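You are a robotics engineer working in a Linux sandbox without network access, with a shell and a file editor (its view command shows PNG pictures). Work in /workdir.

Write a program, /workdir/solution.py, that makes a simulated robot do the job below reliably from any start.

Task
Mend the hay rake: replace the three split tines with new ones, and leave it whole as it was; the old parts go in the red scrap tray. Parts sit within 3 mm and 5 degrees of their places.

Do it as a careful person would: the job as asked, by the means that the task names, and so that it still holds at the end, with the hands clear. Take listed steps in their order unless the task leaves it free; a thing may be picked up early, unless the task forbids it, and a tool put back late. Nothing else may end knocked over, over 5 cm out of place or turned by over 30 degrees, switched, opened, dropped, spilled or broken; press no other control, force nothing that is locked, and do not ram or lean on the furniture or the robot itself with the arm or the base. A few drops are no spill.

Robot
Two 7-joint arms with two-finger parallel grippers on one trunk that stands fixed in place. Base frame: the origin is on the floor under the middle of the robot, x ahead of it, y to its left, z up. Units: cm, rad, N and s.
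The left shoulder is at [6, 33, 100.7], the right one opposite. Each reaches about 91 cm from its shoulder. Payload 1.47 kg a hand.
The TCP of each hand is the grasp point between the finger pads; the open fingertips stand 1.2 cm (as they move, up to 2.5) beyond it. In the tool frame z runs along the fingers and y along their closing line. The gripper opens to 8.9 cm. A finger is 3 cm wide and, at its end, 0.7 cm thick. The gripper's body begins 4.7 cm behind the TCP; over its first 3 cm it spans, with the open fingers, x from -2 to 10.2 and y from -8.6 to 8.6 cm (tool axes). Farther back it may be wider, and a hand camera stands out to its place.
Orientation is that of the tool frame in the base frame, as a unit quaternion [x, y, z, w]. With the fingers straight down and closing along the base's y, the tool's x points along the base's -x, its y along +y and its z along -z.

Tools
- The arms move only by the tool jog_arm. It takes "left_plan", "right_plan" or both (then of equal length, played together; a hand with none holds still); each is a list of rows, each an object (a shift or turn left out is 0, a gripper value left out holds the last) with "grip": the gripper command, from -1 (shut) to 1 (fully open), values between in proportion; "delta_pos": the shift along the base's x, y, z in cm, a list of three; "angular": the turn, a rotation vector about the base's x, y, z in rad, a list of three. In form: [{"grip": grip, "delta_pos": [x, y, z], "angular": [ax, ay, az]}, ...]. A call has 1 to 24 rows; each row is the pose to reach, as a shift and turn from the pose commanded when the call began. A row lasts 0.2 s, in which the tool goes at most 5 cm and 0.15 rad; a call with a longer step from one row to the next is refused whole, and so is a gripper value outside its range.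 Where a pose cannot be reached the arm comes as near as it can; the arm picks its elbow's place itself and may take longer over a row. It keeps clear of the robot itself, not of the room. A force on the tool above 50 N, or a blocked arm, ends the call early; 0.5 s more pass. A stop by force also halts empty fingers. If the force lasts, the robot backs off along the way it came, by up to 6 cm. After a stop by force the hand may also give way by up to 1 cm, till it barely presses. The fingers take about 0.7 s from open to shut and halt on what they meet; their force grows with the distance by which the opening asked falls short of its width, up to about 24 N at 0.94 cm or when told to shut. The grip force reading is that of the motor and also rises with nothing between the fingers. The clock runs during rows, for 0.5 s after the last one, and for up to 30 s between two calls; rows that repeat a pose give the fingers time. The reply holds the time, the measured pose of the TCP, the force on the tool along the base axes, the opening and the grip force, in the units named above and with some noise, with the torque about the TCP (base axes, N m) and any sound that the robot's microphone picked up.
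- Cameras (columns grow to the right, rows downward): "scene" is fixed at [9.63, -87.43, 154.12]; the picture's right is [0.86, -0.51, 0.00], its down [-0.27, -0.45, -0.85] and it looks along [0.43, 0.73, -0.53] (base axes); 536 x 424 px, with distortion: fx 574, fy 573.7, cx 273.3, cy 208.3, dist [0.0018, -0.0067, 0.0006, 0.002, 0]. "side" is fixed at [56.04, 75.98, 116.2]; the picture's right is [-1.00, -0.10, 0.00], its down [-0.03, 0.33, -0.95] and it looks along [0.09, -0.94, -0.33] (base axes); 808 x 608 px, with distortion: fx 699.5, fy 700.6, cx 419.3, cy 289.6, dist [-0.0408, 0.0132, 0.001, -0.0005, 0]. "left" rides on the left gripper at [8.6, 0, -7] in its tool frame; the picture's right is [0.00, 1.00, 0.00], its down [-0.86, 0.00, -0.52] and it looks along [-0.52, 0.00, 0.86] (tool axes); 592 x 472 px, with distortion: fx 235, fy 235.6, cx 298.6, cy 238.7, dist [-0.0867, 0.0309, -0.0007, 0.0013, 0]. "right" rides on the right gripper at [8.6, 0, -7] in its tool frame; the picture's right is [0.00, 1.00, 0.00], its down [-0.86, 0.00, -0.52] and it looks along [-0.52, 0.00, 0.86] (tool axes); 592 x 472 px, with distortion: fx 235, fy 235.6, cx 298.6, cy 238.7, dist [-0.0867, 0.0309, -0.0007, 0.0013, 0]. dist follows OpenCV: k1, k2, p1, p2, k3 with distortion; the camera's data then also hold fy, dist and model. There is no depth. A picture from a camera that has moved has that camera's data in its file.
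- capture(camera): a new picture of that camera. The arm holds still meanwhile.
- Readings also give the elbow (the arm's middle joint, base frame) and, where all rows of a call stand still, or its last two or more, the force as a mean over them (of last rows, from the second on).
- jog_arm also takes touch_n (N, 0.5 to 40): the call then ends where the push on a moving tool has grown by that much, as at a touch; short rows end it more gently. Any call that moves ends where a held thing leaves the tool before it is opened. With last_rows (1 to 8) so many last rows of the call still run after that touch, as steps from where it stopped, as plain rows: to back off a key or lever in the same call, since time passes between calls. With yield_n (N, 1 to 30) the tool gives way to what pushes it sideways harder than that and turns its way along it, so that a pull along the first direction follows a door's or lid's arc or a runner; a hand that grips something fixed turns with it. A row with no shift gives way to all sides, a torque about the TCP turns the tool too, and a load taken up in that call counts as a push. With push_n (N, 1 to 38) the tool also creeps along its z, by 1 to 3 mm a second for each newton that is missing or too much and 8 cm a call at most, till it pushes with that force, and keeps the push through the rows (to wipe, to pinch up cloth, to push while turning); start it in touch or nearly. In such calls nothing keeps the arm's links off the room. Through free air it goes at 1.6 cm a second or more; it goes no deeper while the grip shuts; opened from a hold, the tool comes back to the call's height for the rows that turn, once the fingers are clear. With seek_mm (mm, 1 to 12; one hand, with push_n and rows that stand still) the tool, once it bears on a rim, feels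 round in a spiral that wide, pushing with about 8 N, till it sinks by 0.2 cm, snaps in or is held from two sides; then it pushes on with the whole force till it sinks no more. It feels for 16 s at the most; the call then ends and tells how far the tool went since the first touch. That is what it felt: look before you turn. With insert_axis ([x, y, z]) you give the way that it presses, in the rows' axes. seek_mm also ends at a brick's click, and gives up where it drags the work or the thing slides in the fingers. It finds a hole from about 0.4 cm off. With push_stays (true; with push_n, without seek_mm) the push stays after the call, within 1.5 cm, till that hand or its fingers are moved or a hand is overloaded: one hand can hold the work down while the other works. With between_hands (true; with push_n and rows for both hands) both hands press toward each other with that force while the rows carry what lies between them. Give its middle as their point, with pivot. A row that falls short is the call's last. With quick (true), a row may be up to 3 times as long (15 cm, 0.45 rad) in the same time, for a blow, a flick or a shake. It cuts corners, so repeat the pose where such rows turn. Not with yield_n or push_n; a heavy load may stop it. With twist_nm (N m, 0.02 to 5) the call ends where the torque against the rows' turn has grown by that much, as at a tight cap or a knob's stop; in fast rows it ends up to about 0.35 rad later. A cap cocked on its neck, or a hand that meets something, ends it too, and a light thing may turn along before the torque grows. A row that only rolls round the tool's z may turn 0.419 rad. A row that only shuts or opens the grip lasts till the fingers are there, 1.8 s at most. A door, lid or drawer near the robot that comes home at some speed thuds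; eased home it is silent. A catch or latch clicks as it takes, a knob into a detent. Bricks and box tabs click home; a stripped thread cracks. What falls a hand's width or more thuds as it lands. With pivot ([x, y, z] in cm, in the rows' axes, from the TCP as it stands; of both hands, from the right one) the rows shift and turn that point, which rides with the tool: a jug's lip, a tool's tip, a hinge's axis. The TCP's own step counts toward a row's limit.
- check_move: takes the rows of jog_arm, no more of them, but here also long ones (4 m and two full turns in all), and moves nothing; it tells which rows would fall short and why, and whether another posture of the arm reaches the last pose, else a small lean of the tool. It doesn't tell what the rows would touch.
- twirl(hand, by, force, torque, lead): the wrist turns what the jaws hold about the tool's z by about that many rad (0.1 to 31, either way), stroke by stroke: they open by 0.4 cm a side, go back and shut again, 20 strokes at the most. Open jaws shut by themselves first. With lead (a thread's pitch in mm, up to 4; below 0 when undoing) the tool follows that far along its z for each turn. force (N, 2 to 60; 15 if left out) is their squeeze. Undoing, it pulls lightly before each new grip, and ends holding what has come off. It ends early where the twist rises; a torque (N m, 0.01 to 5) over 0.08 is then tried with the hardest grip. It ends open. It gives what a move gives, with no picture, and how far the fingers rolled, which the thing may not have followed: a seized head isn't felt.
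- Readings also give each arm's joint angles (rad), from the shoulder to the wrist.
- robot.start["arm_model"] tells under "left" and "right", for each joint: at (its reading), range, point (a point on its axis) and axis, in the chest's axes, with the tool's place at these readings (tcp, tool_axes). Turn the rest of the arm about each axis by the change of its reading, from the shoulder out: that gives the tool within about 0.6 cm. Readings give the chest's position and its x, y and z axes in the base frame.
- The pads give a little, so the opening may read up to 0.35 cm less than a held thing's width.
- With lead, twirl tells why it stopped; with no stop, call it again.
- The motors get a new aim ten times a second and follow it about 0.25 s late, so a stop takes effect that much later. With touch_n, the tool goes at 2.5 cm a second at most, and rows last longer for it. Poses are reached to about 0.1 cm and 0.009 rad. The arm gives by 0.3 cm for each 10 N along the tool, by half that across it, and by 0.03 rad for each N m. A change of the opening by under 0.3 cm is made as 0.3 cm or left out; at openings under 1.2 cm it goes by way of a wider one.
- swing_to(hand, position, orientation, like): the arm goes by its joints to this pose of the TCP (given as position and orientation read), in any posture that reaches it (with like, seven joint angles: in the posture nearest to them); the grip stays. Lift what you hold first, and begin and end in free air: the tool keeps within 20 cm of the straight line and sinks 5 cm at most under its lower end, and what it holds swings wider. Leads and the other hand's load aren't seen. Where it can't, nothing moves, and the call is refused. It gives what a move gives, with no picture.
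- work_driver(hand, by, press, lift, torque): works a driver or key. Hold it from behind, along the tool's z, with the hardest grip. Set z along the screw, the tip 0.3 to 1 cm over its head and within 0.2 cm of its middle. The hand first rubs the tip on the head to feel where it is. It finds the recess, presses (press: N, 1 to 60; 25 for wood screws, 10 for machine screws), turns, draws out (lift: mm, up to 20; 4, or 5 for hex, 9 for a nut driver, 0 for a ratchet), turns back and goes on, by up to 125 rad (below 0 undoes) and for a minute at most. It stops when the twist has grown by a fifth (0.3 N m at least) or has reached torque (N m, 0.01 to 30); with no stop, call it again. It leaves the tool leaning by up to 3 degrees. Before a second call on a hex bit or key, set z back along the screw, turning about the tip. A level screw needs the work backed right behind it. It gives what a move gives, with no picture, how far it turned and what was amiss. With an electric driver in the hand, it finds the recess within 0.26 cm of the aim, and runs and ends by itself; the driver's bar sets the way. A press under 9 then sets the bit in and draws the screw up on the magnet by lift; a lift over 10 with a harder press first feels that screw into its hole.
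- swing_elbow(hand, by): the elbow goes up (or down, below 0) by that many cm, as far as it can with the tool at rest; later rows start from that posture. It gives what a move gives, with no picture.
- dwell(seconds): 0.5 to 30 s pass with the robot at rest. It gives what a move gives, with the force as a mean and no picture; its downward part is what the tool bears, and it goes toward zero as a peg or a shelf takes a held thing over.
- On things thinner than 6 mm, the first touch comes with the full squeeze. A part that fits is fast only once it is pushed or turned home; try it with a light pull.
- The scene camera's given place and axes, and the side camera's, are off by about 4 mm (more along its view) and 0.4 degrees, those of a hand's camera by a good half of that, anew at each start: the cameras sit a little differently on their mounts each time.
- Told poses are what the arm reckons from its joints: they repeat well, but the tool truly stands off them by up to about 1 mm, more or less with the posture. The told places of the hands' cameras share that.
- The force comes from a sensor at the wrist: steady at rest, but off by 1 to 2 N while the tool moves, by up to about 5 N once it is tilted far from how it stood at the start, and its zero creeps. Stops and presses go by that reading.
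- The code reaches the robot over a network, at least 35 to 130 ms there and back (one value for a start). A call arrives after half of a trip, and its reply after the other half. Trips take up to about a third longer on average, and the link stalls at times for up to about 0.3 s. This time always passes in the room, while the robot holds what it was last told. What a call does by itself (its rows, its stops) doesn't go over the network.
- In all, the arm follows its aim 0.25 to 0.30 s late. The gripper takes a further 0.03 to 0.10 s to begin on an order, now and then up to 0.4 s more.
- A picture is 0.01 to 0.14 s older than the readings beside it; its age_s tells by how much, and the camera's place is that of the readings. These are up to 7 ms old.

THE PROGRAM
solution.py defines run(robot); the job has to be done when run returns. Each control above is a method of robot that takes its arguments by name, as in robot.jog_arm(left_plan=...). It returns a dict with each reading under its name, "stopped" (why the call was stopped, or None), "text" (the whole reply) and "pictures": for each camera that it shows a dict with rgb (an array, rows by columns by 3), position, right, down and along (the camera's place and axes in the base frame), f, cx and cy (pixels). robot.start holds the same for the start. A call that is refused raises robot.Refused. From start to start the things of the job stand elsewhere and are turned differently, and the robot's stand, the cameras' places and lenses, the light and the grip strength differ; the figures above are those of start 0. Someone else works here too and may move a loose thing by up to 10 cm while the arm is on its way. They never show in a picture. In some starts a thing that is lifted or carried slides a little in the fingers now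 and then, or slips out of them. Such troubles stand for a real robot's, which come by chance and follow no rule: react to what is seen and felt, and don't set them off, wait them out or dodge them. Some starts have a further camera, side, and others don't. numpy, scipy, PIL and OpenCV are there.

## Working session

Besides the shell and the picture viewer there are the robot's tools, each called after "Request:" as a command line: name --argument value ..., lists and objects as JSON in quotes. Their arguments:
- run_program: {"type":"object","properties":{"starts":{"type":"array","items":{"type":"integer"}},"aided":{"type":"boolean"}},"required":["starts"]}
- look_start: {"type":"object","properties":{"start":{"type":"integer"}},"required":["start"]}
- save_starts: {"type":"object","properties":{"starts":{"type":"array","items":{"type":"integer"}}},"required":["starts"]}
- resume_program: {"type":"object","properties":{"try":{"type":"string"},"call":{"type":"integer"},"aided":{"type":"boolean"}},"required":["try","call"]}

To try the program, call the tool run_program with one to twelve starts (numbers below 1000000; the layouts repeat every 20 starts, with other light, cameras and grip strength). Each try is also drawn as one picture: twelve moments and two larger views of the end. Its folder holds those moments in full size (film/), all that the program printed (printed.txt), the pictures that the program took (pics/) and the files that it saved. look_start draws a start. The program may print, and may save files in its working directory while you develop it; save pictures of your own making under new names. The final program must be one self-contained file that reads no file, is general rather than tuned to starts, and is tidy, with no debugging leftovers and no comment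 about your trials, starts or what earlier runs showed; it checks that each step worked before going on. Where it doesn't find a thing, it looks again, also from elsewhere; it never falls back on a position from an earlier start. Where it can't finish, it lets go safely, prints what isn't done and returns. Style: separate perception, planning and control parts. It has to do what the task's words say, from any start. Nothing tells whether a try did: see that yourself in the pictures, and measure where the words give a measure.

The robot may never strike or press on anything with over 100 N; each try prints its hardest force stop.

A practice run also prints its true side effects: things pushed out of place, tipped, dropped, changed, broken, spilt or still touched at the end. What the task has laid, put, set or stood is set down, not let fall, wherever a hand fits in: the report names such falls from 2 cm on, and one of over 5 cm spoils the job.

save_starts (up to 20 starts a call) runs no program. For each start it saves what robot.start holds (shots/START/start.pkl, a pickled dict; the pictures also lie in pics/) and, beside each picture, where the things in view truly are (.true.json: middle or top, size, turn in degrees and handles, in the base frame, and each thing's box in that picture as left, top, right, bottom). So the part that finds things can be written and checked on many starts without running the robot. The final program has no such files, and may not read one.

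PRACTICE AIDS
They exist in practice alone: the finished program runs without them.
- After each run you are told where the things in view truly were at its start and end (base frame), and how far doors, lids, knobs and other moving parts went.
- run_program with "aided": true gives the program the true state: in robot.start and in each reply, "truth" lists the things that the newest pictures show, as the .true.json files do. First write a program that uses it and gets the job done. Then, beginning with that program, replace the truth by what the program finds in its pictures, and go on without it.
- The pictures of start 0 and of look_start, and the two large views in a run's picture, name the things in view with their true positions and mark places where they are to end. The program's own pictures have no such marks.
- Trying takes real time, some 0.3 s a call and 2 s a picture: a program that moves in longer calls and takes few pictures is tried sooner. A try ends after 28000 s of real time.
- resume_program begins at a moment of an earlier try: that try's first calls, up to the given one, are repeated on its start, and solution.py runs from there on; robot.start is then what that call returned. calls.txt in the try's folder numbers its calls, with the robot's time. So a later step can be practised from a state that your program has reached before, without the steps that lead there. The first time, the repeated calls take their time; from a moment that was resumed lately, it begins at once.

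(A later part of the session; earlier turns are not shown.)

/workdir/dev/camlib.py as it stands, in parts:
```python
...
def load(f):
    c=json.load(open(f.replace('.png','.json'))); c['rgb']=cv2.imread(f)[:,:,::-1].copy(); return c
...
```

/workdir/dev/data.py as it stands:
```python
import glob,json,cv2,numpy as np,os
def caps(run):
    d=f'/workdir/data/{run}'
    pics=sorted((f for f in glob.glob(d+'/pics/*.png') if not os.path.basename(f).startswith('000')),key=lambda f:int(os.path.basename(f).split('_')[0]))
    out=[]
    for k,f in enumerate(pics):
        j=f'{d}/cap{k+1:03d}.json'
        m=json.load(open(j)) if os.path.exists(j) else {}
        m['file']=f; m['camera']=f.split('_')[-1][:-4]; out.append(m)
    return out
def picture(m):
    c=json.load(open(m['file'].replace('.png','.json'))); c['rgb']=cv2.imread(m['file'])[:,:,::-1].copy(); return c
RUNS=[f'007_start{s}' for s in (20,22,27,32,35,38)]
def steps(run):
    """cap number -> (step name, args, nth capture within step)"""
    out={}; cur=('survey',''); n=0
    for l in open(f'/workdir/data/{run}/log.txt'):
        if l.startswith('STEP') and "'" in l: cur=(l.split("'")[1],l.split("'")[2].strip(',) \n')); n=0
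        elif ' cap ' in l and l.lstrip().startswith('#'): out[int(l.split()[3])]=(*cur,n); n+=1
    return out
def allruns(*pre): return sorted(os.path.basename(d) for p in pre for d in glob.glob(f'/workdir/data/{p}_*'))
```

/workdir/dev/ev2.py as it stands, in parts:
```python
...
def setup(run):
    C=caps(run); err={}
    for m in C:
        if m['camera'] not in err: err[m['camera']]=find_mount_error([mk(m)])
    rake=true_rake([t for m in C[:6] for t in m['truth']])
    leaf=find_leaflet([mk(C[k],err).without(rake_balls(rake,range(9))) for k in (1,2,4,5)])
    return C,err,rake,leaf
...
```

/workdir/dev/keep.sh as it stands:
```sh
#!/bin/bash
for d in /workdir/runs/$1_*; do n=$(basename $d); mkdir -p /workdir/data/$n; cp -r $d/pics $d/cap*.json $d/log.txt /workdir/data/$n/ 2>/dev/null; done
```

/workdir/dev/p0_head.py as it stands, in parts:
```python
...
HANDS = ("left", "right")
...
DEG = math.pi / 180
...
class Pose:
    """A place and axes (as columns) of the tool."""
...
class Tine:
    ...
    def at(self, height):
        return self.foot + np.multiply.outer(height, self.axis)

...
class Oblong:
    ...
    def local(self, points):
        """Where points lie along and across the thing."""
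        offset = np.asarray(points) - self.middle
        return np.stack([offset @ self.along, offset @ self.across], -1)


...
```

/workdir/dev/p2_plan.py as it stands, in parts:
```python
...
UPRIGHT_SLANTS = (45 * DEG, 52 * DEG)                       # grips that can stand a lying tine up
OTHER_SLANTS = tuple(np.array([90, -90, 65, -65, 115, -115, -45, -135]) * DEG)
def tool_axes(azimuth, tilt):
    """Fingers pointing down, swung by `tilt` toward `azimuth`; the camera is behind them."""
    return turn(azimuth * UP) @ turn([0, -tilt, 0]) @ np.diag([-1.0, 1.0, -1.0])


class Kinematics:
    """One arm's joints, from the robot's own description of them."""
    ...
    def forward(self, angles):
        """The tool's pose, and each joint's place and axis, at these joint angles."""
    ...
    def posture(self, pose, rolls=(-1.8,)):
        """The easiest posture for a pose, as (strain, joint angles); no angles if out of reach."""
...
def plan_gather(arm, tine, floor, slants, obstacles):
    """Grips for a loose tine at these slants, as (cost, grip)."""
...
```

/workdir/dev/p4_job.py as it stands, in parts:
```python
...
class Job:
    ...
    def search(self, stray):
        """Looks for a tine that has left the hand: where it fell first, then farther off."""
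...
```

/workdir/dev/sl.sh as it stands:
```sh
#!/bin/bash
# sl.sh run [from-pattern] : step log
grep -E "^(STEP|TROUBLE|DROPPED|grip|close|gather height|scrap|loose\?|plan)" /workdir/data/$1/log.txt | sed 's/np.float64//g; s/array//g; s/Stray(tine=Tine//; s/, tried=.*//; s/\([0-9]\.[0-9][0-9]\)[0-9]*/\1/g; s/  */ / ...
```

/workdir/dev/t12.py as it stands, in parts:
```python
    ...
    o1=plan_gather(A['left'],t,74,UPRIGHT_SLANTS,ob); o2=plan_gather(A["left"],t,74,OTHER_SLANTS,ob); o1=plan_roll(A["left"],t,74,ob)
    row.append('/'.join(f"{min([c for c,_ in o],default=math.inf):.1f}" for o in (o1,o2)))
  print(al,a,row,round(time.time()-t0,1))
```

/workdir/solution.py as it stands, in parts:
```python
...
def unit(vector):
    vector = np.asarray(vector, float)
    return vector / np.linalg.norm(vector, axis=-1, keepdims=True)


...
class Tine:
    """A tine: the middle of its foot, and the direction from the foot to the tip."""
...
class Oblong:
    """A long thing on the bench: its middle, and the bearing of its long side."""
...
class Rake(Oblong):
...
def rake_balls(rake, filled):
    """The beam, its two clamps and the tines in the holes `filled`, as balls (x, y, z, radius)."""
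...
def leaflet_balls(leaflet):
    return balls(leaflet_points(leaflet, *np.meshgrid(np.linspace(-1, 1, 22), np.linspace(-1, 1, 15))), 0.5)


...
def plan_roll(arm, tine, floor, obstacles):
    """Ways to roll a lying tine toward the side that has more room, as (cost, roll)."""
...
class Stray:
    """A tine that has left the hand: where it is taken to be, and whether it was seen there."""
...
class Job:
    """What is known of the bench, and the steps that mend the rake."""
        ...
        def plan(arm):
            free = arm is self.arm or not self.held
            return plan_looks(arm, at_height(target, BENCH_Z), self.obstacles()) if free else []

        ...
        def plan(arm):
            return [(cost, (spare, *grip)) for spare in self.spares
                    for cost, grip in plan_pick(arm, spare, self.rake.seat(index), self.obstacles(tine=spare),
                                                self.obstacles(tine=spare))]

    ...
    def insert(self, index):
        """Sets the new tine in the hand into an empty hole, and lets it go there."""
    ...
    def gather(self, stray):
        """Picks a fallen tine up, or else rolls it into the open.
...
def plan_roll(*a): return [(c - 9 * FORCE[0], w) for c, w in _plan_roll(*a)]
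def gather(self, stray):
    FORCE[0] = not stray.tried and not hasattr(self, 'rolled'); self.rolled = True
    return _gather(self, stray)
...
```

Request:
run_program --starts '[91,92,94,95,96,98,99,100]' --aided true

```text
start 91: the program ran to its end; ended at 976 s after 561 calls; force stops 0; side effects: none; picture: runs/012_start91/film.png
truly, at the start (base frame, cm): ash tine middle [42.4, 25.3, 82.5], turned -85.0 degrees; ash tine middle [51.0, 41.1, 80.3], turned -89.0 degrees; ash tine middle [43.3, 14.1, 82.5], turned -85.0 degrees; ash tine middle [43.8, 8.5, 82.5], turned -85.0 degrees; ash tine middle [44.2, 3.0, 82.5], turned -85.0 degrees; ash tine middle [51.1, 36.1, 80.3], turned -89.0 degrees; ash tine middle [51.2, 31.1, 80.3], turned -89.0 degrees; ash tine middle [45.6, -13.8, 82.5], turned -85.0 degrees; ash tine middle [46.1, -19.4, 82.5], turned -85.0 degrees; split tine middle [42.8, 19.7, 82.5], turned -85.0 degrees; split tine middle [44.7, -2.6, 82.5], turned -85.0 degrees; split tine middle [45.1, -8.2, 82.5], turned -85.0 degrees; red scrap tray top [58.1, -26.0, 74.4], turned -85.0 degrees; red scrap tray middle [58.1, -26.0, 75.5], turned -85.0 degrees; tine block middle [51.1, 36.1, 75.5], turned -89.0 degrees; hay rake leaflet middle [73.6, 14.7, 87.3], turned -90.0 degrees
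truly, at the end (base frame, cm): ash tine middle [42.4, 25.3, 82.5], turned -85.0 degrees; ash tine middle [44.7, -2.6, 82.5], turned -98.0 degrees; ash tine middle [43.3, 14.1, 82.5], turned -85.0 degrees; ash tine middle [43.8, 8.5, 82.5], turned -85.0 degrees; ash tine middle [44.2, 3.0, 82.5], turned -85.0 degrees; ash tine middle [42.8, 19.7, 82.5], turned -163.0 degrees; ash tine middle [45.1, -8.2, 82.5], turned -122.0 degrees; ash tine middle [45.6, -13.8, 82.5], turned -85.0 degrees; ash tine middle [46.1, -19.4, 82.5], turned -85.0 degrees; split tine middle [57.9, -28.5, 75.1], turned -176.0 degrees; split tine middle [60.2, -23.4, 75.1], turned -176.0 degrees; split tine middle [54.8, -23.8, 75.1], turned -175.0 degrees; red scrap tray top [58.1, -26.0, 74.4], turned -85.0 degrees; tine block middle [51.1, 36.0, 75.5], turned -89.0 degrees; red scrap tray middle [58.1, -26.0, 75.5], turned -85.0 degrees
take_spare: the new tine is not where it was
insert: the left hand did not get there (injected: the held thing left the tool)
insert: the left hand did not get there (injected: the held thing left the tool)
insert: the left hand did not get there (injected: the held thing left the tool)
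gather: the fallen tine is not where it seemed
The rake is mended.

start 92: the program ran to its end; ended at 945 s after 629 calls; force stops 0; side effects: none; picture: runs/012_start92/film.png
truly, at the start (base frame, cm): ash tine middle [50.0, 25.3, 82.5], turned -93.0 degrees; ash tine middle [59.9, 34.7, 80.3], turned -106.0 degrees; ash tine middle [49.5, 14.1, 82.5], turned -93.0 degrees; ash tine middle [49.3, 8.5, 82.5], turned -93.0 degrees; ash tine middle [49.0, 2.9, 82.5], turned -93.0 degrees; ash tine middle [58.6, 29.9, 80.3], turned -106.0 degrees; ash tine middle [57.2, 25.1, 80.3], turned -106.0 degrees; ash tine middle [48.3, -13.8, 82.5], turned -93.0 degrees; ash tine middle [48.0, -19.4, 82.5], turned -93.0 degrees; split tine middle [49.8, 19.7, 82.5], turned -93.0 degrees; split tine middle [48.8, -2.7, 82.5], turned -93.0 degrees; split tine middle [48.5, -8.3, 82.5], turned -93.0 degrees; red scrap tray top [59.2, -27.5, 74.4], turned -93.0 degrees; tine block middle [58.6, 29.9, 75.5], turned -106.0 degrees; red scrap tray middle [59.2, -27.5, 75.5], turned -93.0 degrees; hay rake leaflet middle [81.2, 13.5, 87.3], turned -90.0 degrees
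truly, at the end (base frame, cm): ash tine middle [50.0, 25.3, 82.5], turned -93.0 degrees; ash tine middle [49.8, 19.7, 82.5], turned 38.0 degrees; ash tine middle [49.5, 14.1, 82.5], turned -93.0 degrees; ash tine middle [49.3, 8.5, 82.5], turned -93.0 degrees; ash tine middle [49.0, 2.9, 82.5], turned -93.0 degrees; ash tine middle [48.5, -8.3, 82.5], turned -38.0 degrees; ash tine middle [48.8, -2.7, 82.5], turned 161.0 degrees; ash tine middle [48.3, -13.8, 82.5], turned -93.0 degrees; ash tine middle [48.0, -19.4, 82.5], turned -93.0 degrees; split tine middle [58.7, -30.0, 75.1], turned 177.0 degrees; split tine middle [62.0, -25.2, 75.1], turned 178.0 degrees; split tine middle [56.7, -24.9, 75.1], turned 177.0 degrees; red scrap tray top [59.2, -27.5, 74.4], turned -93.0 degrees; tine block middle [58.5, 29.9, 75.5], turned -106.0 degrees; red scrap tray middle [59.2, -27.5, 75.5], turned -93.0 degrees
take_spare: the new tine is not where it was
insert: the left hand did not get there (injected: the held thing left the tool)
insert: the left hand did not get there (injected: the held thing left the tool)
insert: the left hand did not get there (injected: the held thing left the tool)
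insert: the left hand did not get there (injected: the held thing left the tool)
search: a fallen tine is not to be seen
search: a fallen tine is not to be seen
insert: the left hand did not get there (injected: the held thing left the tool)
gather: the fallen tine lies the other way round
The rake is mended.

start 94: the program ran to its end; ended at 701 s after 468 calls; force stops 0; side effects: none; picture: runs/012_start94/film.png
truly, at the start (base frame, cm): ash tine middle [42.2, 29.2, 82.5], turned -85.0 degrees; ash tine middle [52.7, 28.3, 80.3], turned -72.0 degrees; ash tine middle [43.2, 18.0, 82.5], turned -85.0 degrees; ash tine middle [43.8, 12.5, 82.5], turned -85.0 degrees; ash tine middle [44.3, 6.9, 82.5], turned -85.0 degrees; ash tine middle [54.3, 23.5, 80.3], turned -72.0 degrees; ash tine middle [55.9, 18.8, 80.3], turned -72.0 degrees; ash tine middle [45.9, -9.8, 82.5], turned -85.0 degrees; ash tine middle [46.4, -15.4, 82.5], turned -85.0 degrees; split tine middle [42.7, 23.6, 82.5], turned -85.0 degrees; split tine middle [44.8, 1.3, 82.5], turned -85.0 degrees; split tine middle [45.3, -4.3, 82.5], turned -85.0 degrees; red scrap tray top [58.6, -21.9, 74.4], turned -85.0 degrees; tine block middle [54.3, 23.5, 75.5], turned -72.0 degrees; red scrap tray middle [58.6, -21.9, 75.5], turned -85.0 degrees; hay rake leaflet middle [78.2, 10.2, 87.3], turned -75.0 degrees
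truly, at the end (base frame, cm): ash tine middle [42.2, 29.2, 82.5], turned -85.0 degrees; ash tine middle [42.7, 23.6, 82.5], turned -106.0 degrees; ash tine middle [43.2, 18.0, 82.5], turned -85.0 degrees; ash tine middle [43.8, 12.5, 82.5], turned -85.0 degrees; ash tine middle [44.3, 6.9, 82.5], turned -85.0 degrees; ash tine middle [44.8, 1.3, 82.5], turned -137.0 degrees; ash tine middle [45.3, -4.3, 82.5], turned 173.0 degrees; ash tine middle [45.9, -9.8, 82.5], turned -85.0 degrees; ash tine middle [46.4, -15.4, 82.5], turned -85.0 degrees; split tine middle [59.3, -24.3, 75.1], turned -174.0 degrees; split tine middle [60.8, -19.2, 75.1], turned -174.0 degrees; split tine middle [55.7, -19.8, 75.1], turned -174.0 degrees; red scrap tray top [58.6, -21.9, 74.4], turned -85.0 degrees; tine block middle [54.3, 23.5, 75.5], turned -72.0 degrees; red scrap tray middle [58.6, -21.9, 75.5], turned -85.0 degrees
take_spare: the new tine is not where it was
insert: the left hand did not get there (injected: the held thing left the tool)
insert: the left hand did not get there (injected: the held thing left the tool)
insert: the left hand did not get there (injected: the held thing left the tool)
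insert: the left hand did not get there (injected: the held thing left the tool)
The rake is mended.

start 95: the program ran to its end; ended at 771 s after 526 calls; force stops 0; side effects: none; picture: runs/012_start95/film.png
truly, at the start (base frame, cm): ash tine middle [42.7, 39.3, 82.5], turned -87.0 degrees; ash tine middle [53.5, 55.0, 80.3], turned -104.0 degrees; ash tine middle [43.3, 28.1, 82.5], turned -87.0 degrees; ash tine middle [43.7, 22.6, 82.5], turned -87.0 degrees; ash tine middle [44.0, 17.0, 82.5], turned -87.0 degrees; ash tine middle [52.3, 50.1, 80.3], turned -104.0 degrees; ash tine middle [51.1, 45.3, 80.3], turned -104.0 degrees; ash tine middle [44.9, 0.2, 82.5], turned -87.0 degrees; ash tine middle [45.3, -5.4, 82.5], turned -87.0 degrees; split tine middle [43.0, 33.7, 82.5], turned -87.0 degrees; split tine middle [44.3, 11.4, 82.5], turned -87.0 degrees; split tine middle [44.6, 5.8, 82.5], turned -87.0 degrees; red scrap tray top [57.2, -12.3, 74.4], turned -87.0 degrees; red scrap tray middle [57.2, -12.3, 75.5], turned -87.0 degrees; tine block middle [52.3, 50.1, 75.5], turned -104.0 degrees; hay rake leaflet middle [77.7, 29.2, 87.3], turned -93.0 degrees
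truly, at the end (base frame, cm): ash tine middle [42.7, 39.3, 82.5], turned -87.0 degrees; ash tine middle [44.3, 11.4, 82.5], turned 91.0 degrees; ash tine middle [43.3, 28.1, 82.5], turned -87.0 degrees; ash tine middle [43.7, 22.6, 82.5], turned -87.0 degrees; ash tine middle [44.0, 17.0, 82.5], turned -87.0 degrees; ash tine middle [44.6, 5.8, 82.5], turned 81.0 degrees; ash tine middle [43.0, 33.7, 82.5], turned -126.0 degrees; ash tine middle [44.9, 0.2, 82.5], turned -87.0 degrees; ash tine middle [45.3, -5.4, 82.5], turned -87.0 degrees; split tine middle [56.4, -14.9, 75.1], turned -177.0 degrees; split tine middle [54.0, -9.9, 75.1], turned -179.0 degrees; split tine middle [59.4, -9.7, 75.1], turned -176.0 degrees; red scrap tray top [57.2, -12.3, 74.4], turned -87.0 degrees; tine block middle [52.3, 50.1, 75.5], turned -104.0 degrees
take_spare: the new tine is not where it was
insert: the left hand did not get there (injected: the held thing left the tool)
insert: the left arm finds no way there
insert: the left arm finds no way there
insert: the left arm finds no way there
insert: the left arm finds no way there
insert: the left arm finds no way there
insert: the left arm finds no way there
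insert: the left arm finds no way there
insert: the left arm finds no way there
gather: the left hand did not get there (stopped in row 6 (left hand): the held thing left the tool; the commanded pose is now the measured one)
insert: the left hand did not get there (stopped in row 15 (left hand): the held thing left the tool; the commanded pose is now the measured one)
insert: the left hand did not get there (injected: the held thing left the tool)
The rake is mended.

start 96: the program ran to its end; ended at 907 s after 579 calls; force stops 0; side effects: none; picture: runs/012_start96/film.png
truly, at the start (base frame, cm): ash tine middle [45.6, 25.7, 82.5], turned -89.0 degrees; ash tine middle [59.2, 32.7, 80.3], turned -75.0 degrees; ash tine middle [45.8, 14.5, 82.5], turned -89.0 degrees; ash tine middle [45.9, 8.9, 82.5], turned -89.0 degrees; ash tine middle [46.0, 3.3, 82.5], turned -89.0 degrees; ash tine middle [60.5, 27.9, 80.3], turned -75.0 degrees; ash tine middle [61.8, 23.0, 80.3], turned -75.0 degrees; ash tine middle [46.4, -13.5, 82.5], turned -89.0 degrees; ash tine middle [46.5, -19.1, 82.5], turned -89.0 degrees; split tine middle [45.7, 20.1, 82.5], turned -89.0 degrees; split tine middle [46.2, -2.3, 82.5], turned -89.0 degrees; split tine middle [46.3, -7.9, 82.5], turned -89.0 degrees; red scrap tray top [58.1, -26.4, 74.4], turned -89.0 degrees; tine block middle [60.5, 27.9, 75.5], turned -75.0 degrees; red scrap tray middle [58.1, -26.4, 75.5], turned -89.0 degrees; hay rake leaflet middle [80.6, 7.4, 87.3], turned -88.0 degrees
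truly, at the end (base frame, cm): ash tine middle [45.6, 25.7, 82.5], turned -89.0 degrees; ash tine middle [45.7, 20.1, 82.5], turned 157.0 degrees; ash tine middle [45.8, 14.5, 82.5], turned -89.0 degrees; ash tine middle [45.9, 8.9, 82.5], turned -89.0 degrees; ash tine middle [46.0, 3.3, 82.5], turned -89.0 degrees; ash tine middle [46.2, -2.3, 82.5], turned 104.0 degrees; ash tine middle [46.3, -7.9, 82.5], turned 59.0 degrees; ash tine middle [46.4, -13.5, 82.5], turned -89.0 degrees; ash tine middle [46.5, -19.1, 82.5], turned -89.0 degrees; split tine middle [57.2, -29.0, 75.1], turned -180.0 degrees; split tine middle [60.8, -23.8, 75.1], turned -179.0 degrees; split tine middle [55.0, -24.1, 75.1], turned -180.0 degrees; red scrap tray top [58.1, -26.4, 74.4], turned -89.0 degrees; red scrap tray middle [58.1, -26.4, 75.5], turned -89.0 degrees; tine block middle [60.8, 27.7, 75.5], turned -74.0 degrees
take_spare: the new tine is not where it was
insert: the left hand did not get there (injected: the held thing left the tool)
insert: the left hand did not get there (injected: the held thing left the tool)
insert: the left hand did not get there (injected: the held thing left the tool)
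insert: the left hand did not get there (injected: the held thing left the tool)
insert: the left hand did not get there (injected: the held thing left the tool)
insert: the left hand did not get there (injected: the held thing left the tool)
The rake is mended.

start 98: the program ran to its end; ended at 760 s after 488 calls; force stops 0; side effects: none; picture: runs/012_start98/film.png
truly, at the start (base frame, cm): ash tine middle [50.4, 25.9, 82.5], turned -96.0 degrees; ash tine middle [49.7, 44.0, 80.3], turned -71.0 degrees; ash tine middle [49.2, 14.7, 82.5], turned -96.0 degrees; ash tine middle [48.6, 9.2, 82.5], turned -96.0 degrees; ash tine middle [48.0, 3.6, 82.5], turned -96.0 degrees; ash tine middle [51.3, 39.3, 80.3], turned -71.0 degrees; ash tine middle [53.0, 34.6, 80.3], turned -71.0 degrees; ash tine middle [46.1, -13.1, 82.5], turned -96.0 degrees; ash tine middle [45.5, -18.7, 82.5], turned -96.0 degrees; split tine middle [49.8, 20.3, 82.5], turned -96.0 degrees; split tine middle [47.4, -2.0, 82.5], turned -96.0 degrees; split tine middle [46.7, -7.5, 82.5], turned -96.0 degrees; red scrap tray top [56.1, -27.5, 74.4], turned -96.0 degrees; red scrap tray middle [56.1, -27.5, 75.5], turned -96.0 degrees; tine block middle [51.3, 39.3, 75.5], turned -71.0 degrees
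truly, at the end (base frame, cm): ash tine middle [50.4, 25.9, 82.5], turned -96.0 degrees; ash tine middle [49.8, 20.3, 82.5], turned 5.0 degrees; ash tine middle [49.2, 14.7, 82.5], turned -96.0 degrees; ash tine middle [48.6, 9.2, 82.5], turned -96.0 degrees; ash tine middle [48.0, 3.6, 82.5], turned -96.0 degrees; ash tine middle [47.4, -2.0, 82.5], turned 75.0 degrees; ash tine middle [46.7, -7.5, 82.5], turned 89.0 degrees; ash tine middle [46.1, -13.1, 82.5], turned -96.0 degrees; ash tine middle [45.5, -18.7, 82.5], turned -96.0 degrees; split tine middle [55.9, -29.9, 75.1], turned 174.0 degrees; split tine middle [58.3, -25.2, 75.1], turned -5.0 degrees; split tine middle [53.9, -24.8, 75.1], turned 171.0 degrees; red scrap tray top [56.1, -27.5, 74.4], turned -96.0 degrees; tine block middle [51.3, 39.3, 75.5], turned -71.0 degrees; red scrap tray middle [56.1, -27.5, 75.5], turned -96.0 degrees
take_spare: the new tine is not where it was
insert: the left hand did not get there (injected: the held thing left the tool)
search: a fallen tine is not to be seen
insert: the left hand did not get there (injected: the held thing left the tool)
insert: the left hand did not get there (injected: the held thing left the tool)
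The rake is mended.

start 99: the program ran to its end; ended at 751 s after 461 calls; force stops 0; side effects: none; picture: runs/012_start99/film.png
truly, at the start (base frame, cm): ash tine middle [62.9, 21.0, 82.5], turned -94.0 degrees; ash tine middle [74.8, 35.0, 80.3], turned -112.0 degrees; ash tine middle [62.2, 9.8, 82.5], turned -94.0 degrees; ash tine middle [61.8, 4.3, 82.5], turned -94.0 degrees; ash tine middle [61.4, -1.3, 82.5], turned -94.0 degrees; ash tine middle [72.9, 30.4, 80.3], turned -112.0 degrees; ash tine middle [71.0, 25.8, 80.3], turned -112.0 degrees; ash tine middle [60.4, -18.1, 82.5], turned -94.0 degrees; ash tine middle [60.0, -23.7, 82.5], turned -94.0 degrees; split tine middle [62.5, 15.4, 82.5], turned -94.0 degrees; split tine middle [61.1, -6.9, 82.5], turned -94.0 degrees; split tine middle [60.7, -12.5, 82.5], turned -94.0 degrees; red scrap tray top [75.0, -6.9, 74.4], turned 93.0 degrees; red scrap tray middle [75.0, -6.9, 75.5], turned 93.0 degrees
truly, at the end (base frame, cm): ash tine middle [62.9, 21.0, 82.5], turned -94.0 degrees; ash tine middle [83.5, 7.6, 74.7], turned 132.0 degrees; ash tine middle [62.2, 9.8, 82.5], turned -94.0 degrees; ash tine middle [61.8, 4.3, 82.5], turned -94.0 degrees; ash tine middle [61.4, -1.3, 82.5], turned -94.0 degrees; ash tine middle [61.1, -6.9, 82.5], turned 30.0 degrees; ash tine middle [62.5, 15.4, 82.5], turned -146.0 degrees; ash tine middle [60.4, -18.1, 82.5], turned -94.0 degrees; ash tine middle [60.0, -23.7, 82.5], turned -94.0 degrees; split tine middle [77.1, -4.5, 75.1], turned 164.0 degrees; split tine middle [79.6, -6.6, 75.1], turned -7.0 degrees; split tine middle [72.6, -4.6, 75.1], turned 173.0 degrees; red scrap tray top [75.0, -6.9, 74.4],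 turned 93.0 degrees
take_spare: the new tine is not where it was
take_spare: there is less room round the new tine than it seemed
insert: the left hand did not get there (injected: the held thing left the tool)
turn_over: the left hand did not get there (stopped in row 24 (left hand): the held thing left the tool; the commanded pose is now the measured one)
search: a fallen tine is not to be seen
insert: the left hand did not get there (injected: the held thing left the tool)
gather: there is no way to grip the fallen tine
gather: there is no way to grip the fallen tine
gather: there is no way to grip the fallen tine
gather: there is no way to grip the fallen tine
Not done: hole 3 holds no tine

start 100: the program ran to its end; ended at 616 s after 361 calls; force stops 0; side effects: none; picture: runs/012_start100/film.png
truly, at the start (base frame, cm): ash tine middle [62.9, 19.7, 82.5], turned -94.0 degrees; ash tine middle [79.2, 21.6, 80.3], turned -78.0 degrees; ash tine middle [62.1, 8.5, 82.5], turned -94.0 degrees; ash tine middle [61.7, 2.9, 82.5], turned -94.0 degrees; ash tine middle [61.3, -2.6, 82.5], turned -94.0 degrees; ash tine middle [80.2, 16.7, 80.3], turned -78.0 degrees; ash tine middle [81.3, 11.8, 80.3], turned -78.0 degrees; ash tine middle [60.0, -19.4, 82.5], turned -94.0 degrees; ash tine middle [59.6, -25.0, 82.5], turned -94.0 degrees; split tine middle [62.5, 14.1, 82.5], turned -94.0 degrees; split tine middle [60.8, -8.2, 82.5], turned -94.0 degrees; split tine middle [60.4, -13.8, 82.5], turned -94.0 degrees; red scrap tray top [74.4, -15.7, 74.4], turned 98.0 degrees; red scrap tray middle [74.4, -15.7, 75.5], turned 98.0 degrees
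truly, at the end (base frame, cm): ash tine middle [62.9, 19.7, 82.5], turned -94.0 degrees; ash tine middle [79.1, 23.1, 81.6], turned -74.0 degrees; ash tine middle [62.1, 8.5, 82.5], turned -94.0 degrees; ash tine middle [61.7, 2.9, 82.5], turned -94.0 degrees; ash tine middle [61.3, -2.6, 82.5], turned -94.0 degrees; ash tine middle [62.5, 14.1, 82.5], turned -11.0 degrees; ash tine middle [88.6, 13.0, 74.7], turned 155.0 degrees; ash tine middle [60.0, -19.4, 82.5], turned -94.0 degrees; ash tine middle [59.6, -25.0, 82.5], turned -94.0 degrees; split tine middle [75.2, -18.1, 75.1], turned 179.0 degrees; split tine middle [73.1, -13.3, 75.1], turned 179.0 degrees; split tine middle [77.8, -12.8, 75.1], turned 179.0 degrees; red scrap tray top [74.4, -15.6, 74.4], turned 98.0 degrees
take_spare: the new tine is not where it was
insert: the left hand did not get there (injected: the held thing left the tool)
gather: there is no way to grip the fallen tine
gather: there is no way to grip the fallen tine
insert: the left hand did not get there (injected: the held thing left the tool)
insert: the left hand did not get there (injected: the held thing left the tool)
gather: there is no way to grip the fallen tine
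gather: there is no way to grip the fallen tine
gather: there is no way to grip the fallen tine
gather: there is no way to grip the fallen tine
gather: there is no way to grip the fallen tine
gather: there is no way to grip the fallen tine
Not done: hole 3 holds no tine; hole 4 holds no tine
```

```bash
cd /workdir/dev; ./keep.sh 012; for r in 91 92 94 95 96 98 99; do ./sl.sh 012_start$r | grep -v "^plan\|^loose" | grep -B1 -A4 "Roll" | grep -v "STEP ('search" | sed 's/, split.*//' | tr '\n' ';'; echo; done; grep -m1 -A22 "Roll" /workdir/data/012_start92/log.txt | grep "#.* jog" | tail -7 | sed 's/ q=\[[^]]*\]//' | cut -c1-110; grep -m1 -B14 "TROUBLE the left arm finds" /workdir/data/012_start95/log.txt | cut -c1-230
```

```text
STEP ('gather', (foot=([62.83, 0.63, 74.7 ]), axis=([ 0.03, -1. , 0. ]);grip left Roll(side=-1, slant=(0.31), length=0.8, opening=1.5);close 0.97 [-0.12 -0.06 0. ] 1.0 0.88;gather height [-0. 0. 0.04];STEP ('gather', (foot=([62.01, 0.63, 74.7 ]), axis=([ 0.04, -1. , 0. ]);






gather height [-0.    0.05  0.01]
   #213 jog l t=325.6 p=[53.39, 55.43, 82.81] F=[-0.2, -0.2, 0.2] w=1.36 g=27.7 q=[-0.5, 0.9, -0.1, 1.2, 0.3, 1.7, 0.2]  
   #214 jog l t=326.5 p=[53.36, 55.45, 83.12] F=[-1.1, 0.0, 0.2] w=1.36 g=27.7 q=[-0.5, 0.9, -0.1, 1.2, 0.3, 1.7, 0.2]  
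   #215 jog l t=328.3 p=[53.37, 55.43, 86.14] F=[-0.6, 0.1, 0.0] w=1.36 g=27.8 q=[-0.5, 0.8, -0.1, 1.2, 0.3, 1.8, 0.2]  
   #216 jog l t=329.8 p=[53.38, 55.41, 91.15] F=[-0.9, 0.1, 0.2] w=1.36 g=28.4 q=[-0.5, 0.8, -0.1, 1.1, 0.3, 1.9, 0.2]  
   #217 cap left 45 INHAND [-0.17 -0.02  2.04] tilt 15
held 0.73 (array([ 0.59,  0.02, -0.05]), np.float64(4.320572459015068))
STEP ('insert', 3)
plan reach the hole 0.03
   check left hand would fall short: row 2, 3, 4 (row 2: the arm would meet the robot's body; short by 2.2 cm and 0.122 rad; another posture of the arm reaches the last pose)
   check left hand would fall short: row 2, 3, 4, 5 (row 2: the arm would meet the robot's body; short by 2.3 cm and 0.122 rad; another posture of the arm reaches the last pose)
   check left hand would fall short: row 3, 4, 5, 6 (row 3: the arm would meet the robot's body; short by 3.8 cm and 0.227 rad; another posture of the arm reaches the last pose)
   #221 jog l t=331.6 p=[53.37, 55.39, 98.92] F=[-0.7, -0.2, -0.2] w=1.36 g=28.0 q=[-0.5, 0.8, -0.1, 0.8, 0.3, 2.1, 0.2]  
   #222 jog l t=333.9 p=[50.98, 54.31, 108.0] F=[-0.6, 0.0, -0.1] w=1.36 g=27.5 q=[-0.5, 0.9, -0.5, 0.4, 0.6, 2.5, 0.3]  
TROUBLE the left arm finds no way there
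```

```bash
cd /workdir/dev; cat /workdir/data/0{09,1?}_*/log.txt | grep "   check" | sed 's/.*(row [0-9]*: //; s/;.*//' | sort | uniq -c; grep -c "robot's body" /workdir/data/0{09,1?}_*/log.txt | grep -v ":0" | sed 's/.*data.//' | tr '\n' ' '; cat > t17.py <<'E'
from lib import *
import re
st=pickle.load(open('/workdir/shots/0/start.pkl','rb')); A={h[0]:Kinematics(st,h) for h in HANDS}
W=[]
for f in glob.glob('/workdir/data/*/log.txt'):
    step=''
    for l in open(f):
        if l.startswith('STEP'): step=l[7:13]
        m=re.search(r'jog (.) .*q=(\[[^]]*\])',l)
        if m:
            P,pts,_=A[m[1]].forward(np.array(eval(m[2]))); w=pts[5]; W.append((w[0],w[1]*(1 if m[1]=='l' else -1),w[2],step,f[14:25]))
print(np.linalg.norm(w-P.point))
for lo in range(-25,40,8):
    c=sorted(w for w in W if lo<=w[1]<lo+8)
    if c: print(lo,len(c),np.round(c[0][:3],1),c[0][3:])
P=Pose(np.array([42.3,11.4,99]),tool_axes(10*DEG,54*DEG)); s,q=A['l'].posture(P); print(s,q,A['l'].forward(q)[1])
E
python t17.py; ./sl.sh 012_start92 | grep -m2 -A3 "STEP ('gather"; ./sl.sh 012_start94 | grep -m1 -A3 "STEP ('gather"
```

```text
      1 joint 2, 7 at its end (1 is at the shoulder)
      3 joint 7 at its end (1 is at the shoulder)
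      6 the arm would meet the other arm
     39 the arm would meet the robot's body
010_start68/log.txt:7 011_start89/log.txt:2 012_start92/log.txt:3 012_start95/log.txt:24 012_start96/log.txt:3 25.81982321990344
-25 133 [ 17.1 -18.4 118. ] ('search', '010_start68')
-17 465 [ 18.3 -16.3 117.8] ('search', '010_start72')
-9 640 [-24.6  -1.3 131.6] ('search', '010_start68')
-1 1941 [ 11.    4.4 120.9] ('gather', '010_start51')
7 2296 [ 15.7   9.4 121. ] ('search', '010_start51')
15 2027 [ 12.7  18.5 122.4] ('search', '010_start51')
23 2082 [ 21.   23.7 121. ] ('search', '010_start51')
31 1220 [ 23.6  32.1 121. ] ('search', '010_start51')
39 1185 [ 22.2  39.8 121.1] ('take_s', '011_start81')
0.012871868439344344 [ 0.78 -0.44  0.03  2.65 -1.26  0.78 -1.26] [[  6.    33.   100.69]
 [  6.    33.   100.69]
 [ -2.91  41.9  127.14]
 [  0.35  38.46 129.4 ]
 [ 22.71  15.3  115.38]
 [ 22.71  15.3  115.38]
 [ 30.37   9.3  107.81]]
STEP ('gather', (foot=([64.06, 33.87, 74.7 ]), axis=([ 0.67, -0.74, 0. ]), split=False), seen=True
plan grip the fallen tine 5.67
grip left Grip(slant=(1.57), lean=(0.0), height=4.8, opening=3.0)
close 0.95 [ 0.03 -0. 0. ] 1.0 0.71
--
STEP ('gather', (foot=([36.5 , -2.04, 74.7 ]), axis=([0.05, 1. , 0. ]), split=False), seen=True
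plan grip the fallen tine 0.68
grip left Grip(slant=0.90, lean=(0.0), height=5.8, opening=3.0)
close 0.97 [-0.08 -0.09 0. ] 1.0 0.79
STEP ('gather', (foot=([52.68, 28.09, 76.26]), axis=([0.2 , 0.11, 0.97]), split=False), seen=True
plan grip the fallen tine 2.43
grip left Grip(slant=0.78, lean=(0.0), height=6.8, opening=3.0)
close 0.9 [ 0.25 0.14 -0.14] 1.0 0.91
```

```bash
cd /workdir/dev; tail -20 ../solution.py | head -12; cat > t18.py <<'E'
from lib import *
from ev2 import setup
st=pickle.load(open('/workdir/shots/0/start.pkl','rb')); A={h:Kinematics(st,h) for h in HANDS}
C,err,rake,leaf=setup('012_start94'); ob=np.vstack([rake_balls(rake,[0,1,4,5,6,8]),leaflet_balls(leaf)])
t=Tine(np.array([36.5,-2.04,74.7]),unit([.05,1,0]))
print(sorted(plan_roll(A['left'],t,74,ob),key=lambda p:p[0])[:2])
E
python t18.py; grep -c "Roll" /workdir/data/012*/log.txt | sed 's/.*://' | tr '\n' ' '; grep -m1 -B3 -A3 "other arm" /workdir/data/0{09,1?}_*/log.txt | sed 's/.*data.//' | cut -c1-200 | head -16
```

```text
    setattr(Job, name, g)
SEED, SPAN = 1, (12, 50)
arming('pull', False); arming('take_spare', True); arming('gather', False); arming('peck', False)

_plan_roll = plan_roll
_gather = Job.gather
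FORCE = [False]
def plan_roll(*a): return [(c - 9 * FORCE[0], w) for c, w in _plan_roll(*a)]
def gather(self, stray):
    FORCE[0] = not stray.tried and not hasattr(self, 'rolled'); self.rolled = True
    return _gather(self, stray)
Job.gather = gather
[(np.float64(0.017755569443519935), Roll(side=1, slant=np.float64(0.0), length=2.3, opening=1.5)), (np.float64(0.5174042250471113), Roll(side=1, slant=np.float64(0.0), length=1.8, opening=1.5))]
0 1 0 0 0 0 0 0 010_start68/log.txt-   #279 swi r t=357.8 p=[38.06, -44.01, 107.97] F=[0.6, 0.0, 0.0] w=8.88 g=0.1 q=[-0.3, -0.5, 0.0, 2.2, -0.0, 1.4, -2.5]  
010_start68/log.txt-grip left (np.float64(1.1344640137963142), np.float64(-0.19198621771937624), 5.8, 3.0)
010_start68/log.txt-   #280 jog l t=358.9 p=[37.99, 44.02, 108.0] F=[-0.2, -0.1, -0.3] w=8.88 g=0.1 q=[-0.3, -0.5, -0.0, 2.2, -0.0, 1.4, -2.5]  
010_start68/log.txt:   check left hand would fall short: row 2, 3, 4 (row 2: the arm would meet the other arm; short by 20.0 cm and 0.332 rad; no clear posture reaches the last pose from here)
010_start68/log.txt-   check left hand would fall short: row 2, 3, 4, 5 (row 2: the arm would meet the other arm; short by 0.9 cm and 0.017 rad; no clear posture reaches the last pose from here)
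010_start68/log.txt-   check left hand would fall short: row 3, 4, 5, 6 (row 3: the arm would meet the other arm; short by 0.9 cm and 0.017 rad; no clear posture reaches the last pose from here)
010_start68/log.txt-   #284 jog l t=359.9 p=[37.99, 44.02, 108.0] F=[-0.3, -0.2, -0.2] w=8.88 g=0.0 q=[-0.3, -0.5, -0.0, 2.2, -0.0, 1.4, -2.5]  
```

```bash
cd /tmp; cat > t19.py <<'E'
import pickle,sys
sys.path.insert(0,'/workdir'); sys.dont_write_bytecode=True
import solution as S, numpy as np
class R:
    start=pickle.load(open('/workdir/shots/0/start.pkl','rb'))
j=S.Job(R); j.rake=S.Rake(np.array([44.3,6.9,0]),95*S.DEG); j.seats=['sound']*9; j.tray=S.Oblong(np.array([58.6,-21.9,0]),95*S.DEG); j.block=[np.array([54.3,23.5,74.8])]
def ch(plan,usual,what):
    print(sorted(plan(j.arms['left']),key=lambda p:p[0])[:2],S.FORCE); raise SystemExit
j.choose=ch
j.gather(S.Stray(S.Tine(np.array([36.5,-2.04,74.7]),S.unit([.05,1,0])),True))
E
python t19.py; grep -n "STEP\|^plan grip" /workdir/data/012_start94/log.txt | cut -c1-50 | sed -n '7,16p'
```

```text
[(np.float64(-1.4822444305564808), Roll(side=1, slant=np.float64(0.0), length=2.3, opening=1.5)), (np.float64(-0.9825957749528893), Roll(side=1, slant=np.float64(0.0), length=1.8, opening=1.5))] [True]
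157:STEP ('take_spare', 7)
170:STEP ('take_spare', 7)
192:STEP ('insert', 7)
200:STEP ('search', Stray(tine=Tine(foot=array([47
230:STEP ('gather', Stray(tine=Tine(foot=array([52
231:plan grip the fallen tine 2.43
253:STEP ('insert', 7)
331:STEP ('press', 7)
348:STEP ('take_spare', 3)
368:STEP ('insert', 3)
```

```bash
cd /workdir/dev; cat > t17.py <<'E'
from lib import *
import re
st=pickle.load(open('/workdir/shots/0/start.pkl','rb')); A={h[0]:Kinematics(st,h) for h in HANDS}
print(A['l'].limits.T)
W={}
for f in glob.glob('/workdir/data/*/log.txt'):
    step='survey'
    for l in open(f):
        if l.startswith('STEP'): step=l[7:11]
        m=re.search(r'jog (.) .*q=(\[[^]]*\])',l)
        if m: W.setdefault(step,[]).append(eval(m[2])[3])
print({k:np.percentile(v,[90,99,100]).tolist() for k,v in W.items()})
for az in range(-30,90,15):
    P=Pose(np.array([42.3,11.4,99]),tool_axes(az*DEG,54*DEG)); s,q=A['l'].posture(P); print(az,round(s,2),q if q is None else q[3].round(2),end='; ')
from ev2 import setup
for run in ('012_start99','012_start100'):
  C,err,rake,leaf=setup(run); print(); print(run,leaf)
  L=sorted({re.search(r'Tine\(.*?split=False\)',l)[0] for l in open(f'/workdir/data/{run}/log.txt') if l.startswith("STEP ('gather")})
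  for l in L:
    t=eval(l.replace('array','np.array')); row=[]
    for ob in (leaflet_balls(leaf),np.array([[0,0,0,1.]])):
      for h in 'lr': row.append('/'.join(f"{min([c for c,_ in o],default=math.inf):.1f}" for o in (plan_gather(A[h],t,74,UPRIGHT_SLANTS,ob),plan_gather(A[h],t,74,OTHER_SLANTS,ob),plan_roll(A[h],t,74,ob))))
    print(t.middle,t.axis,leaf.local(t.at([0,11]))[:,1],row)
E
python t17.py
```

```text
[[-3.05 -2.02 -3.05 -0.05 -3.05 -1.66 -3.05]
 [ 3.05  2.06  3.05  3.16  3.05  3.11  3.05]]
{'survey': [2.5, 2.5, 2.6], 'pull': [2.6, 2.8, 2.9], 'disc': [2.1, 2.5, 2.7], 'take': [2.4, 2.5, 2.7], 'inse': [2.6, 2.9, 2.9], 'sear': [2.4, 2.7, 2.7], 'gath': [2.4, 2.7, 2.9], 'turn': [2.5, 2.7, 2.7], 'pres': [2.3, 2.450999999999999, 2.5], 'chec': [2.5, 2.5, 2.5], 'ne\n': [2.2, 2.2619999999999996, 2.3]}
-30 4.33 2.86; -15 1.69 2.75; 0 0.06 2.72; 15 0.01 2.6; 30 0.01 2.44; 45 0.0 2.26; 60 0.01 2.06; 75 0.02 1.86; 
012_start99 Oblong(middle=array([87.3 ,  7.04,  0.  ]), angle=np.float64(1.4145048759255967))
[48.84 -0.44 74.7 ] [-0.06 -1.    0.  ] [-37.36 -36.3 ] ['2.8/0.0/0.0', '0.7/0.0/0.0', '2.8/0.0/0.1', '0.7/0.0/0.1']
[54.04 -5.84 74.7 ] [ 0.18 -0.98  0.  ] [-32.67 -29.03] ['inf/0.0/0.2', '0.7/0.0/1.2', 'inf/0.0/0.1', '0.7/0.0/0.1']
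[68.72 18.39 74.91] [-0.62 -0.76  0.21] [-17.4  -22.84] ['1.2/0.8/inf', '3.2/5.9/inf', '1.2/0.8/inf', '3.2/5.9/inf']
[83.69  7.59 74.7 ] [-0.75 -0.67  0.  ] [-0.15 -7.15] ['inf/inf/inf', 'inf/inf/inf', 'inf/inf/inf', 'inf/inf/inf']

012_start100 Oblong(middle=array([89.14,  2.24,  0.  ]), angle=np.float64(1.4400539408146942))
[49.32 -1.62 74.7 ] [-0.9  -0.44  0.  ] [-34.38 -43.57] ['1.2/0.0/1.0', '2.8/0.1/0.0', '1.2/0.0/0.1', '2.8/0.1/0.6']
[68.22 13.12 76.97] [-0.83 -0.14  0.54] [-17.74 -26.59] ['0.9/1.1/inf', 'inf/inf/inf', '0.9/1.1/inf', 'inf/inf/inf']
[79.24 23.18 81.34] [-0.04  0.3   0.95] [-12.11 -12.98] ['inf/inf/inf', 'inf/inf/inf', 'inf/inf/inf', 'inf/inf/inf']
[88.23 12.81 76.09] [0.31 0.88 0.36] [-3.33 -1.21] ['inf/inf/inf', 'inf/inf/inf', 'inf/inf/inf', 'inf/inf/inf']
```

```bash
cd /workdir/dev; for r in 011_start83 011_start85 012_start95 012_start99; do echo $r; awk '/^grip/{g=$0} /^gather height/{h=$0} /INHAND/{i=$0} /jog/{if($0~/left the tool/){print g; print h; print i; print p; print $0} p=$0}' /workdir/data/$r/log.txt | sed 's/ q=\[[^]]*\]//; s/: the held.*//; s/np.float64//g; s/\([0-9]\.[0-9][0-9]\)[0-9]*/\1/g; s/  */ /g' | cut -c1-120; done; for r in 91 92 94 95 96 98 99 100; do grep -E "^STEP...insert|^proud" /workdir/data/012_start$r/log.txt | awk '/STEP/{if(n)printf "%d ",n; n=0} /proud/{n++} END{print n}'; done | tr '\n' '|'
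```

```text
011_start83
grip left Grip(slant=(-2.35), lean=(0.0), skew=(-0.69), height=3.2, play=1.6)
gather height [ 0.04 0.01 -0.19]
 #663 cap left 133 INHAND [ 0.11 -0.03 2.09] tilt 0
 #699 jog l t=1057.0 p=[56.72, 33.33, 77.38] F=[-0.1, 7.5, 4.6] w=1.48 g=27.9 
 #700 jog l t=1057.9 p=[56.49, 32.6, 78.16] F=[-1.6, 0.2, -0.4] w=0.0 g=22.7 stopped in row 3 (left hand)
011_start85
grip left Grip(slant=(-1.13), lean=(0.0), skew=(0.0), height=5.8, play=1.6)
gather height [ 0.02 -0.01 0.03]
 #416 cap left 90 INHAND [1. 0.02 2.06] tilt 90
 #415 jog l t=630.7 p=[55.59, 16.34, 85.39] F=[0.4, -0.9, 0.1] w=1.36 g=28.0 
 #418 jog l t=637.1 p=[55.59, 16.32, 98.36] F=[0.1, -0.7, 0.3] w=0.0 g=22.1 stopped in row 5 (left hand)
012_start95
grip left Grip(slant=0.90, lean=(0.0), height=5.8, opening=3.0)
gather height [ 0.02 -0.01 -0.08]
 #217 cap left 45 INHAND [-0.17 -0.02 2.04] tilt 15
 #303 jog l t=432.1 p=[54.12, 17.98, 77.29] F=[-1.0, -0.2, 0.1] w=1.04 g=28.0 
 #304 jog l t=434.1 p=[54.11, 17.98, 80.3] F=[-0.9, -0.1, 0.2] w=0.0 g=22.8 stopped in row 6 (left hand)
grip left Grip(slant=0.90, lean=(0.0), height=5.8, opening=3.0)
gather height [ 0.02 0.05 -0.1 ]
 #337 cap left 58 INHAND [-0.99 -0.05 2.19] tilt 90
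 #336 jog l t=493.1 p=[56.41, 22.43, 85.33] F=[-0.9, -0.1, 0.1] w=1.36 g=27.7 
 #339 jog l t=497.0 p=[47.74, 15.48, 99.02] F=[0.3, 0.0, 0.0] w=0.0 g=20.6 stopped in row 15 (left hand)
012_start99
grip left Grip(slant=(1.13), lean=(-0.19), height=4.8, opening=2.2)
gather height [ 0.01 0.06 -0.08]
 #232 cap left 50 INHAND [-1.86 -0.07 1.34] tilt 80
 #231 jog l t=374.2 p=[69.89, 19.14, 85.5] F=[-0.5, 0.8, 0.7] w=1.36 g=28.0 
 #234 jog l t=380.7 p=[51.72, 0.86, 98.94] F=[0.3, -0.3, -0.2] w=0.0 g=23.0 stopped in row 24 (left hand)
1 3 1|1 1 1|16 1 1|1 1 6|1 1 1|1 1 1|1 1 0|2 0|
```

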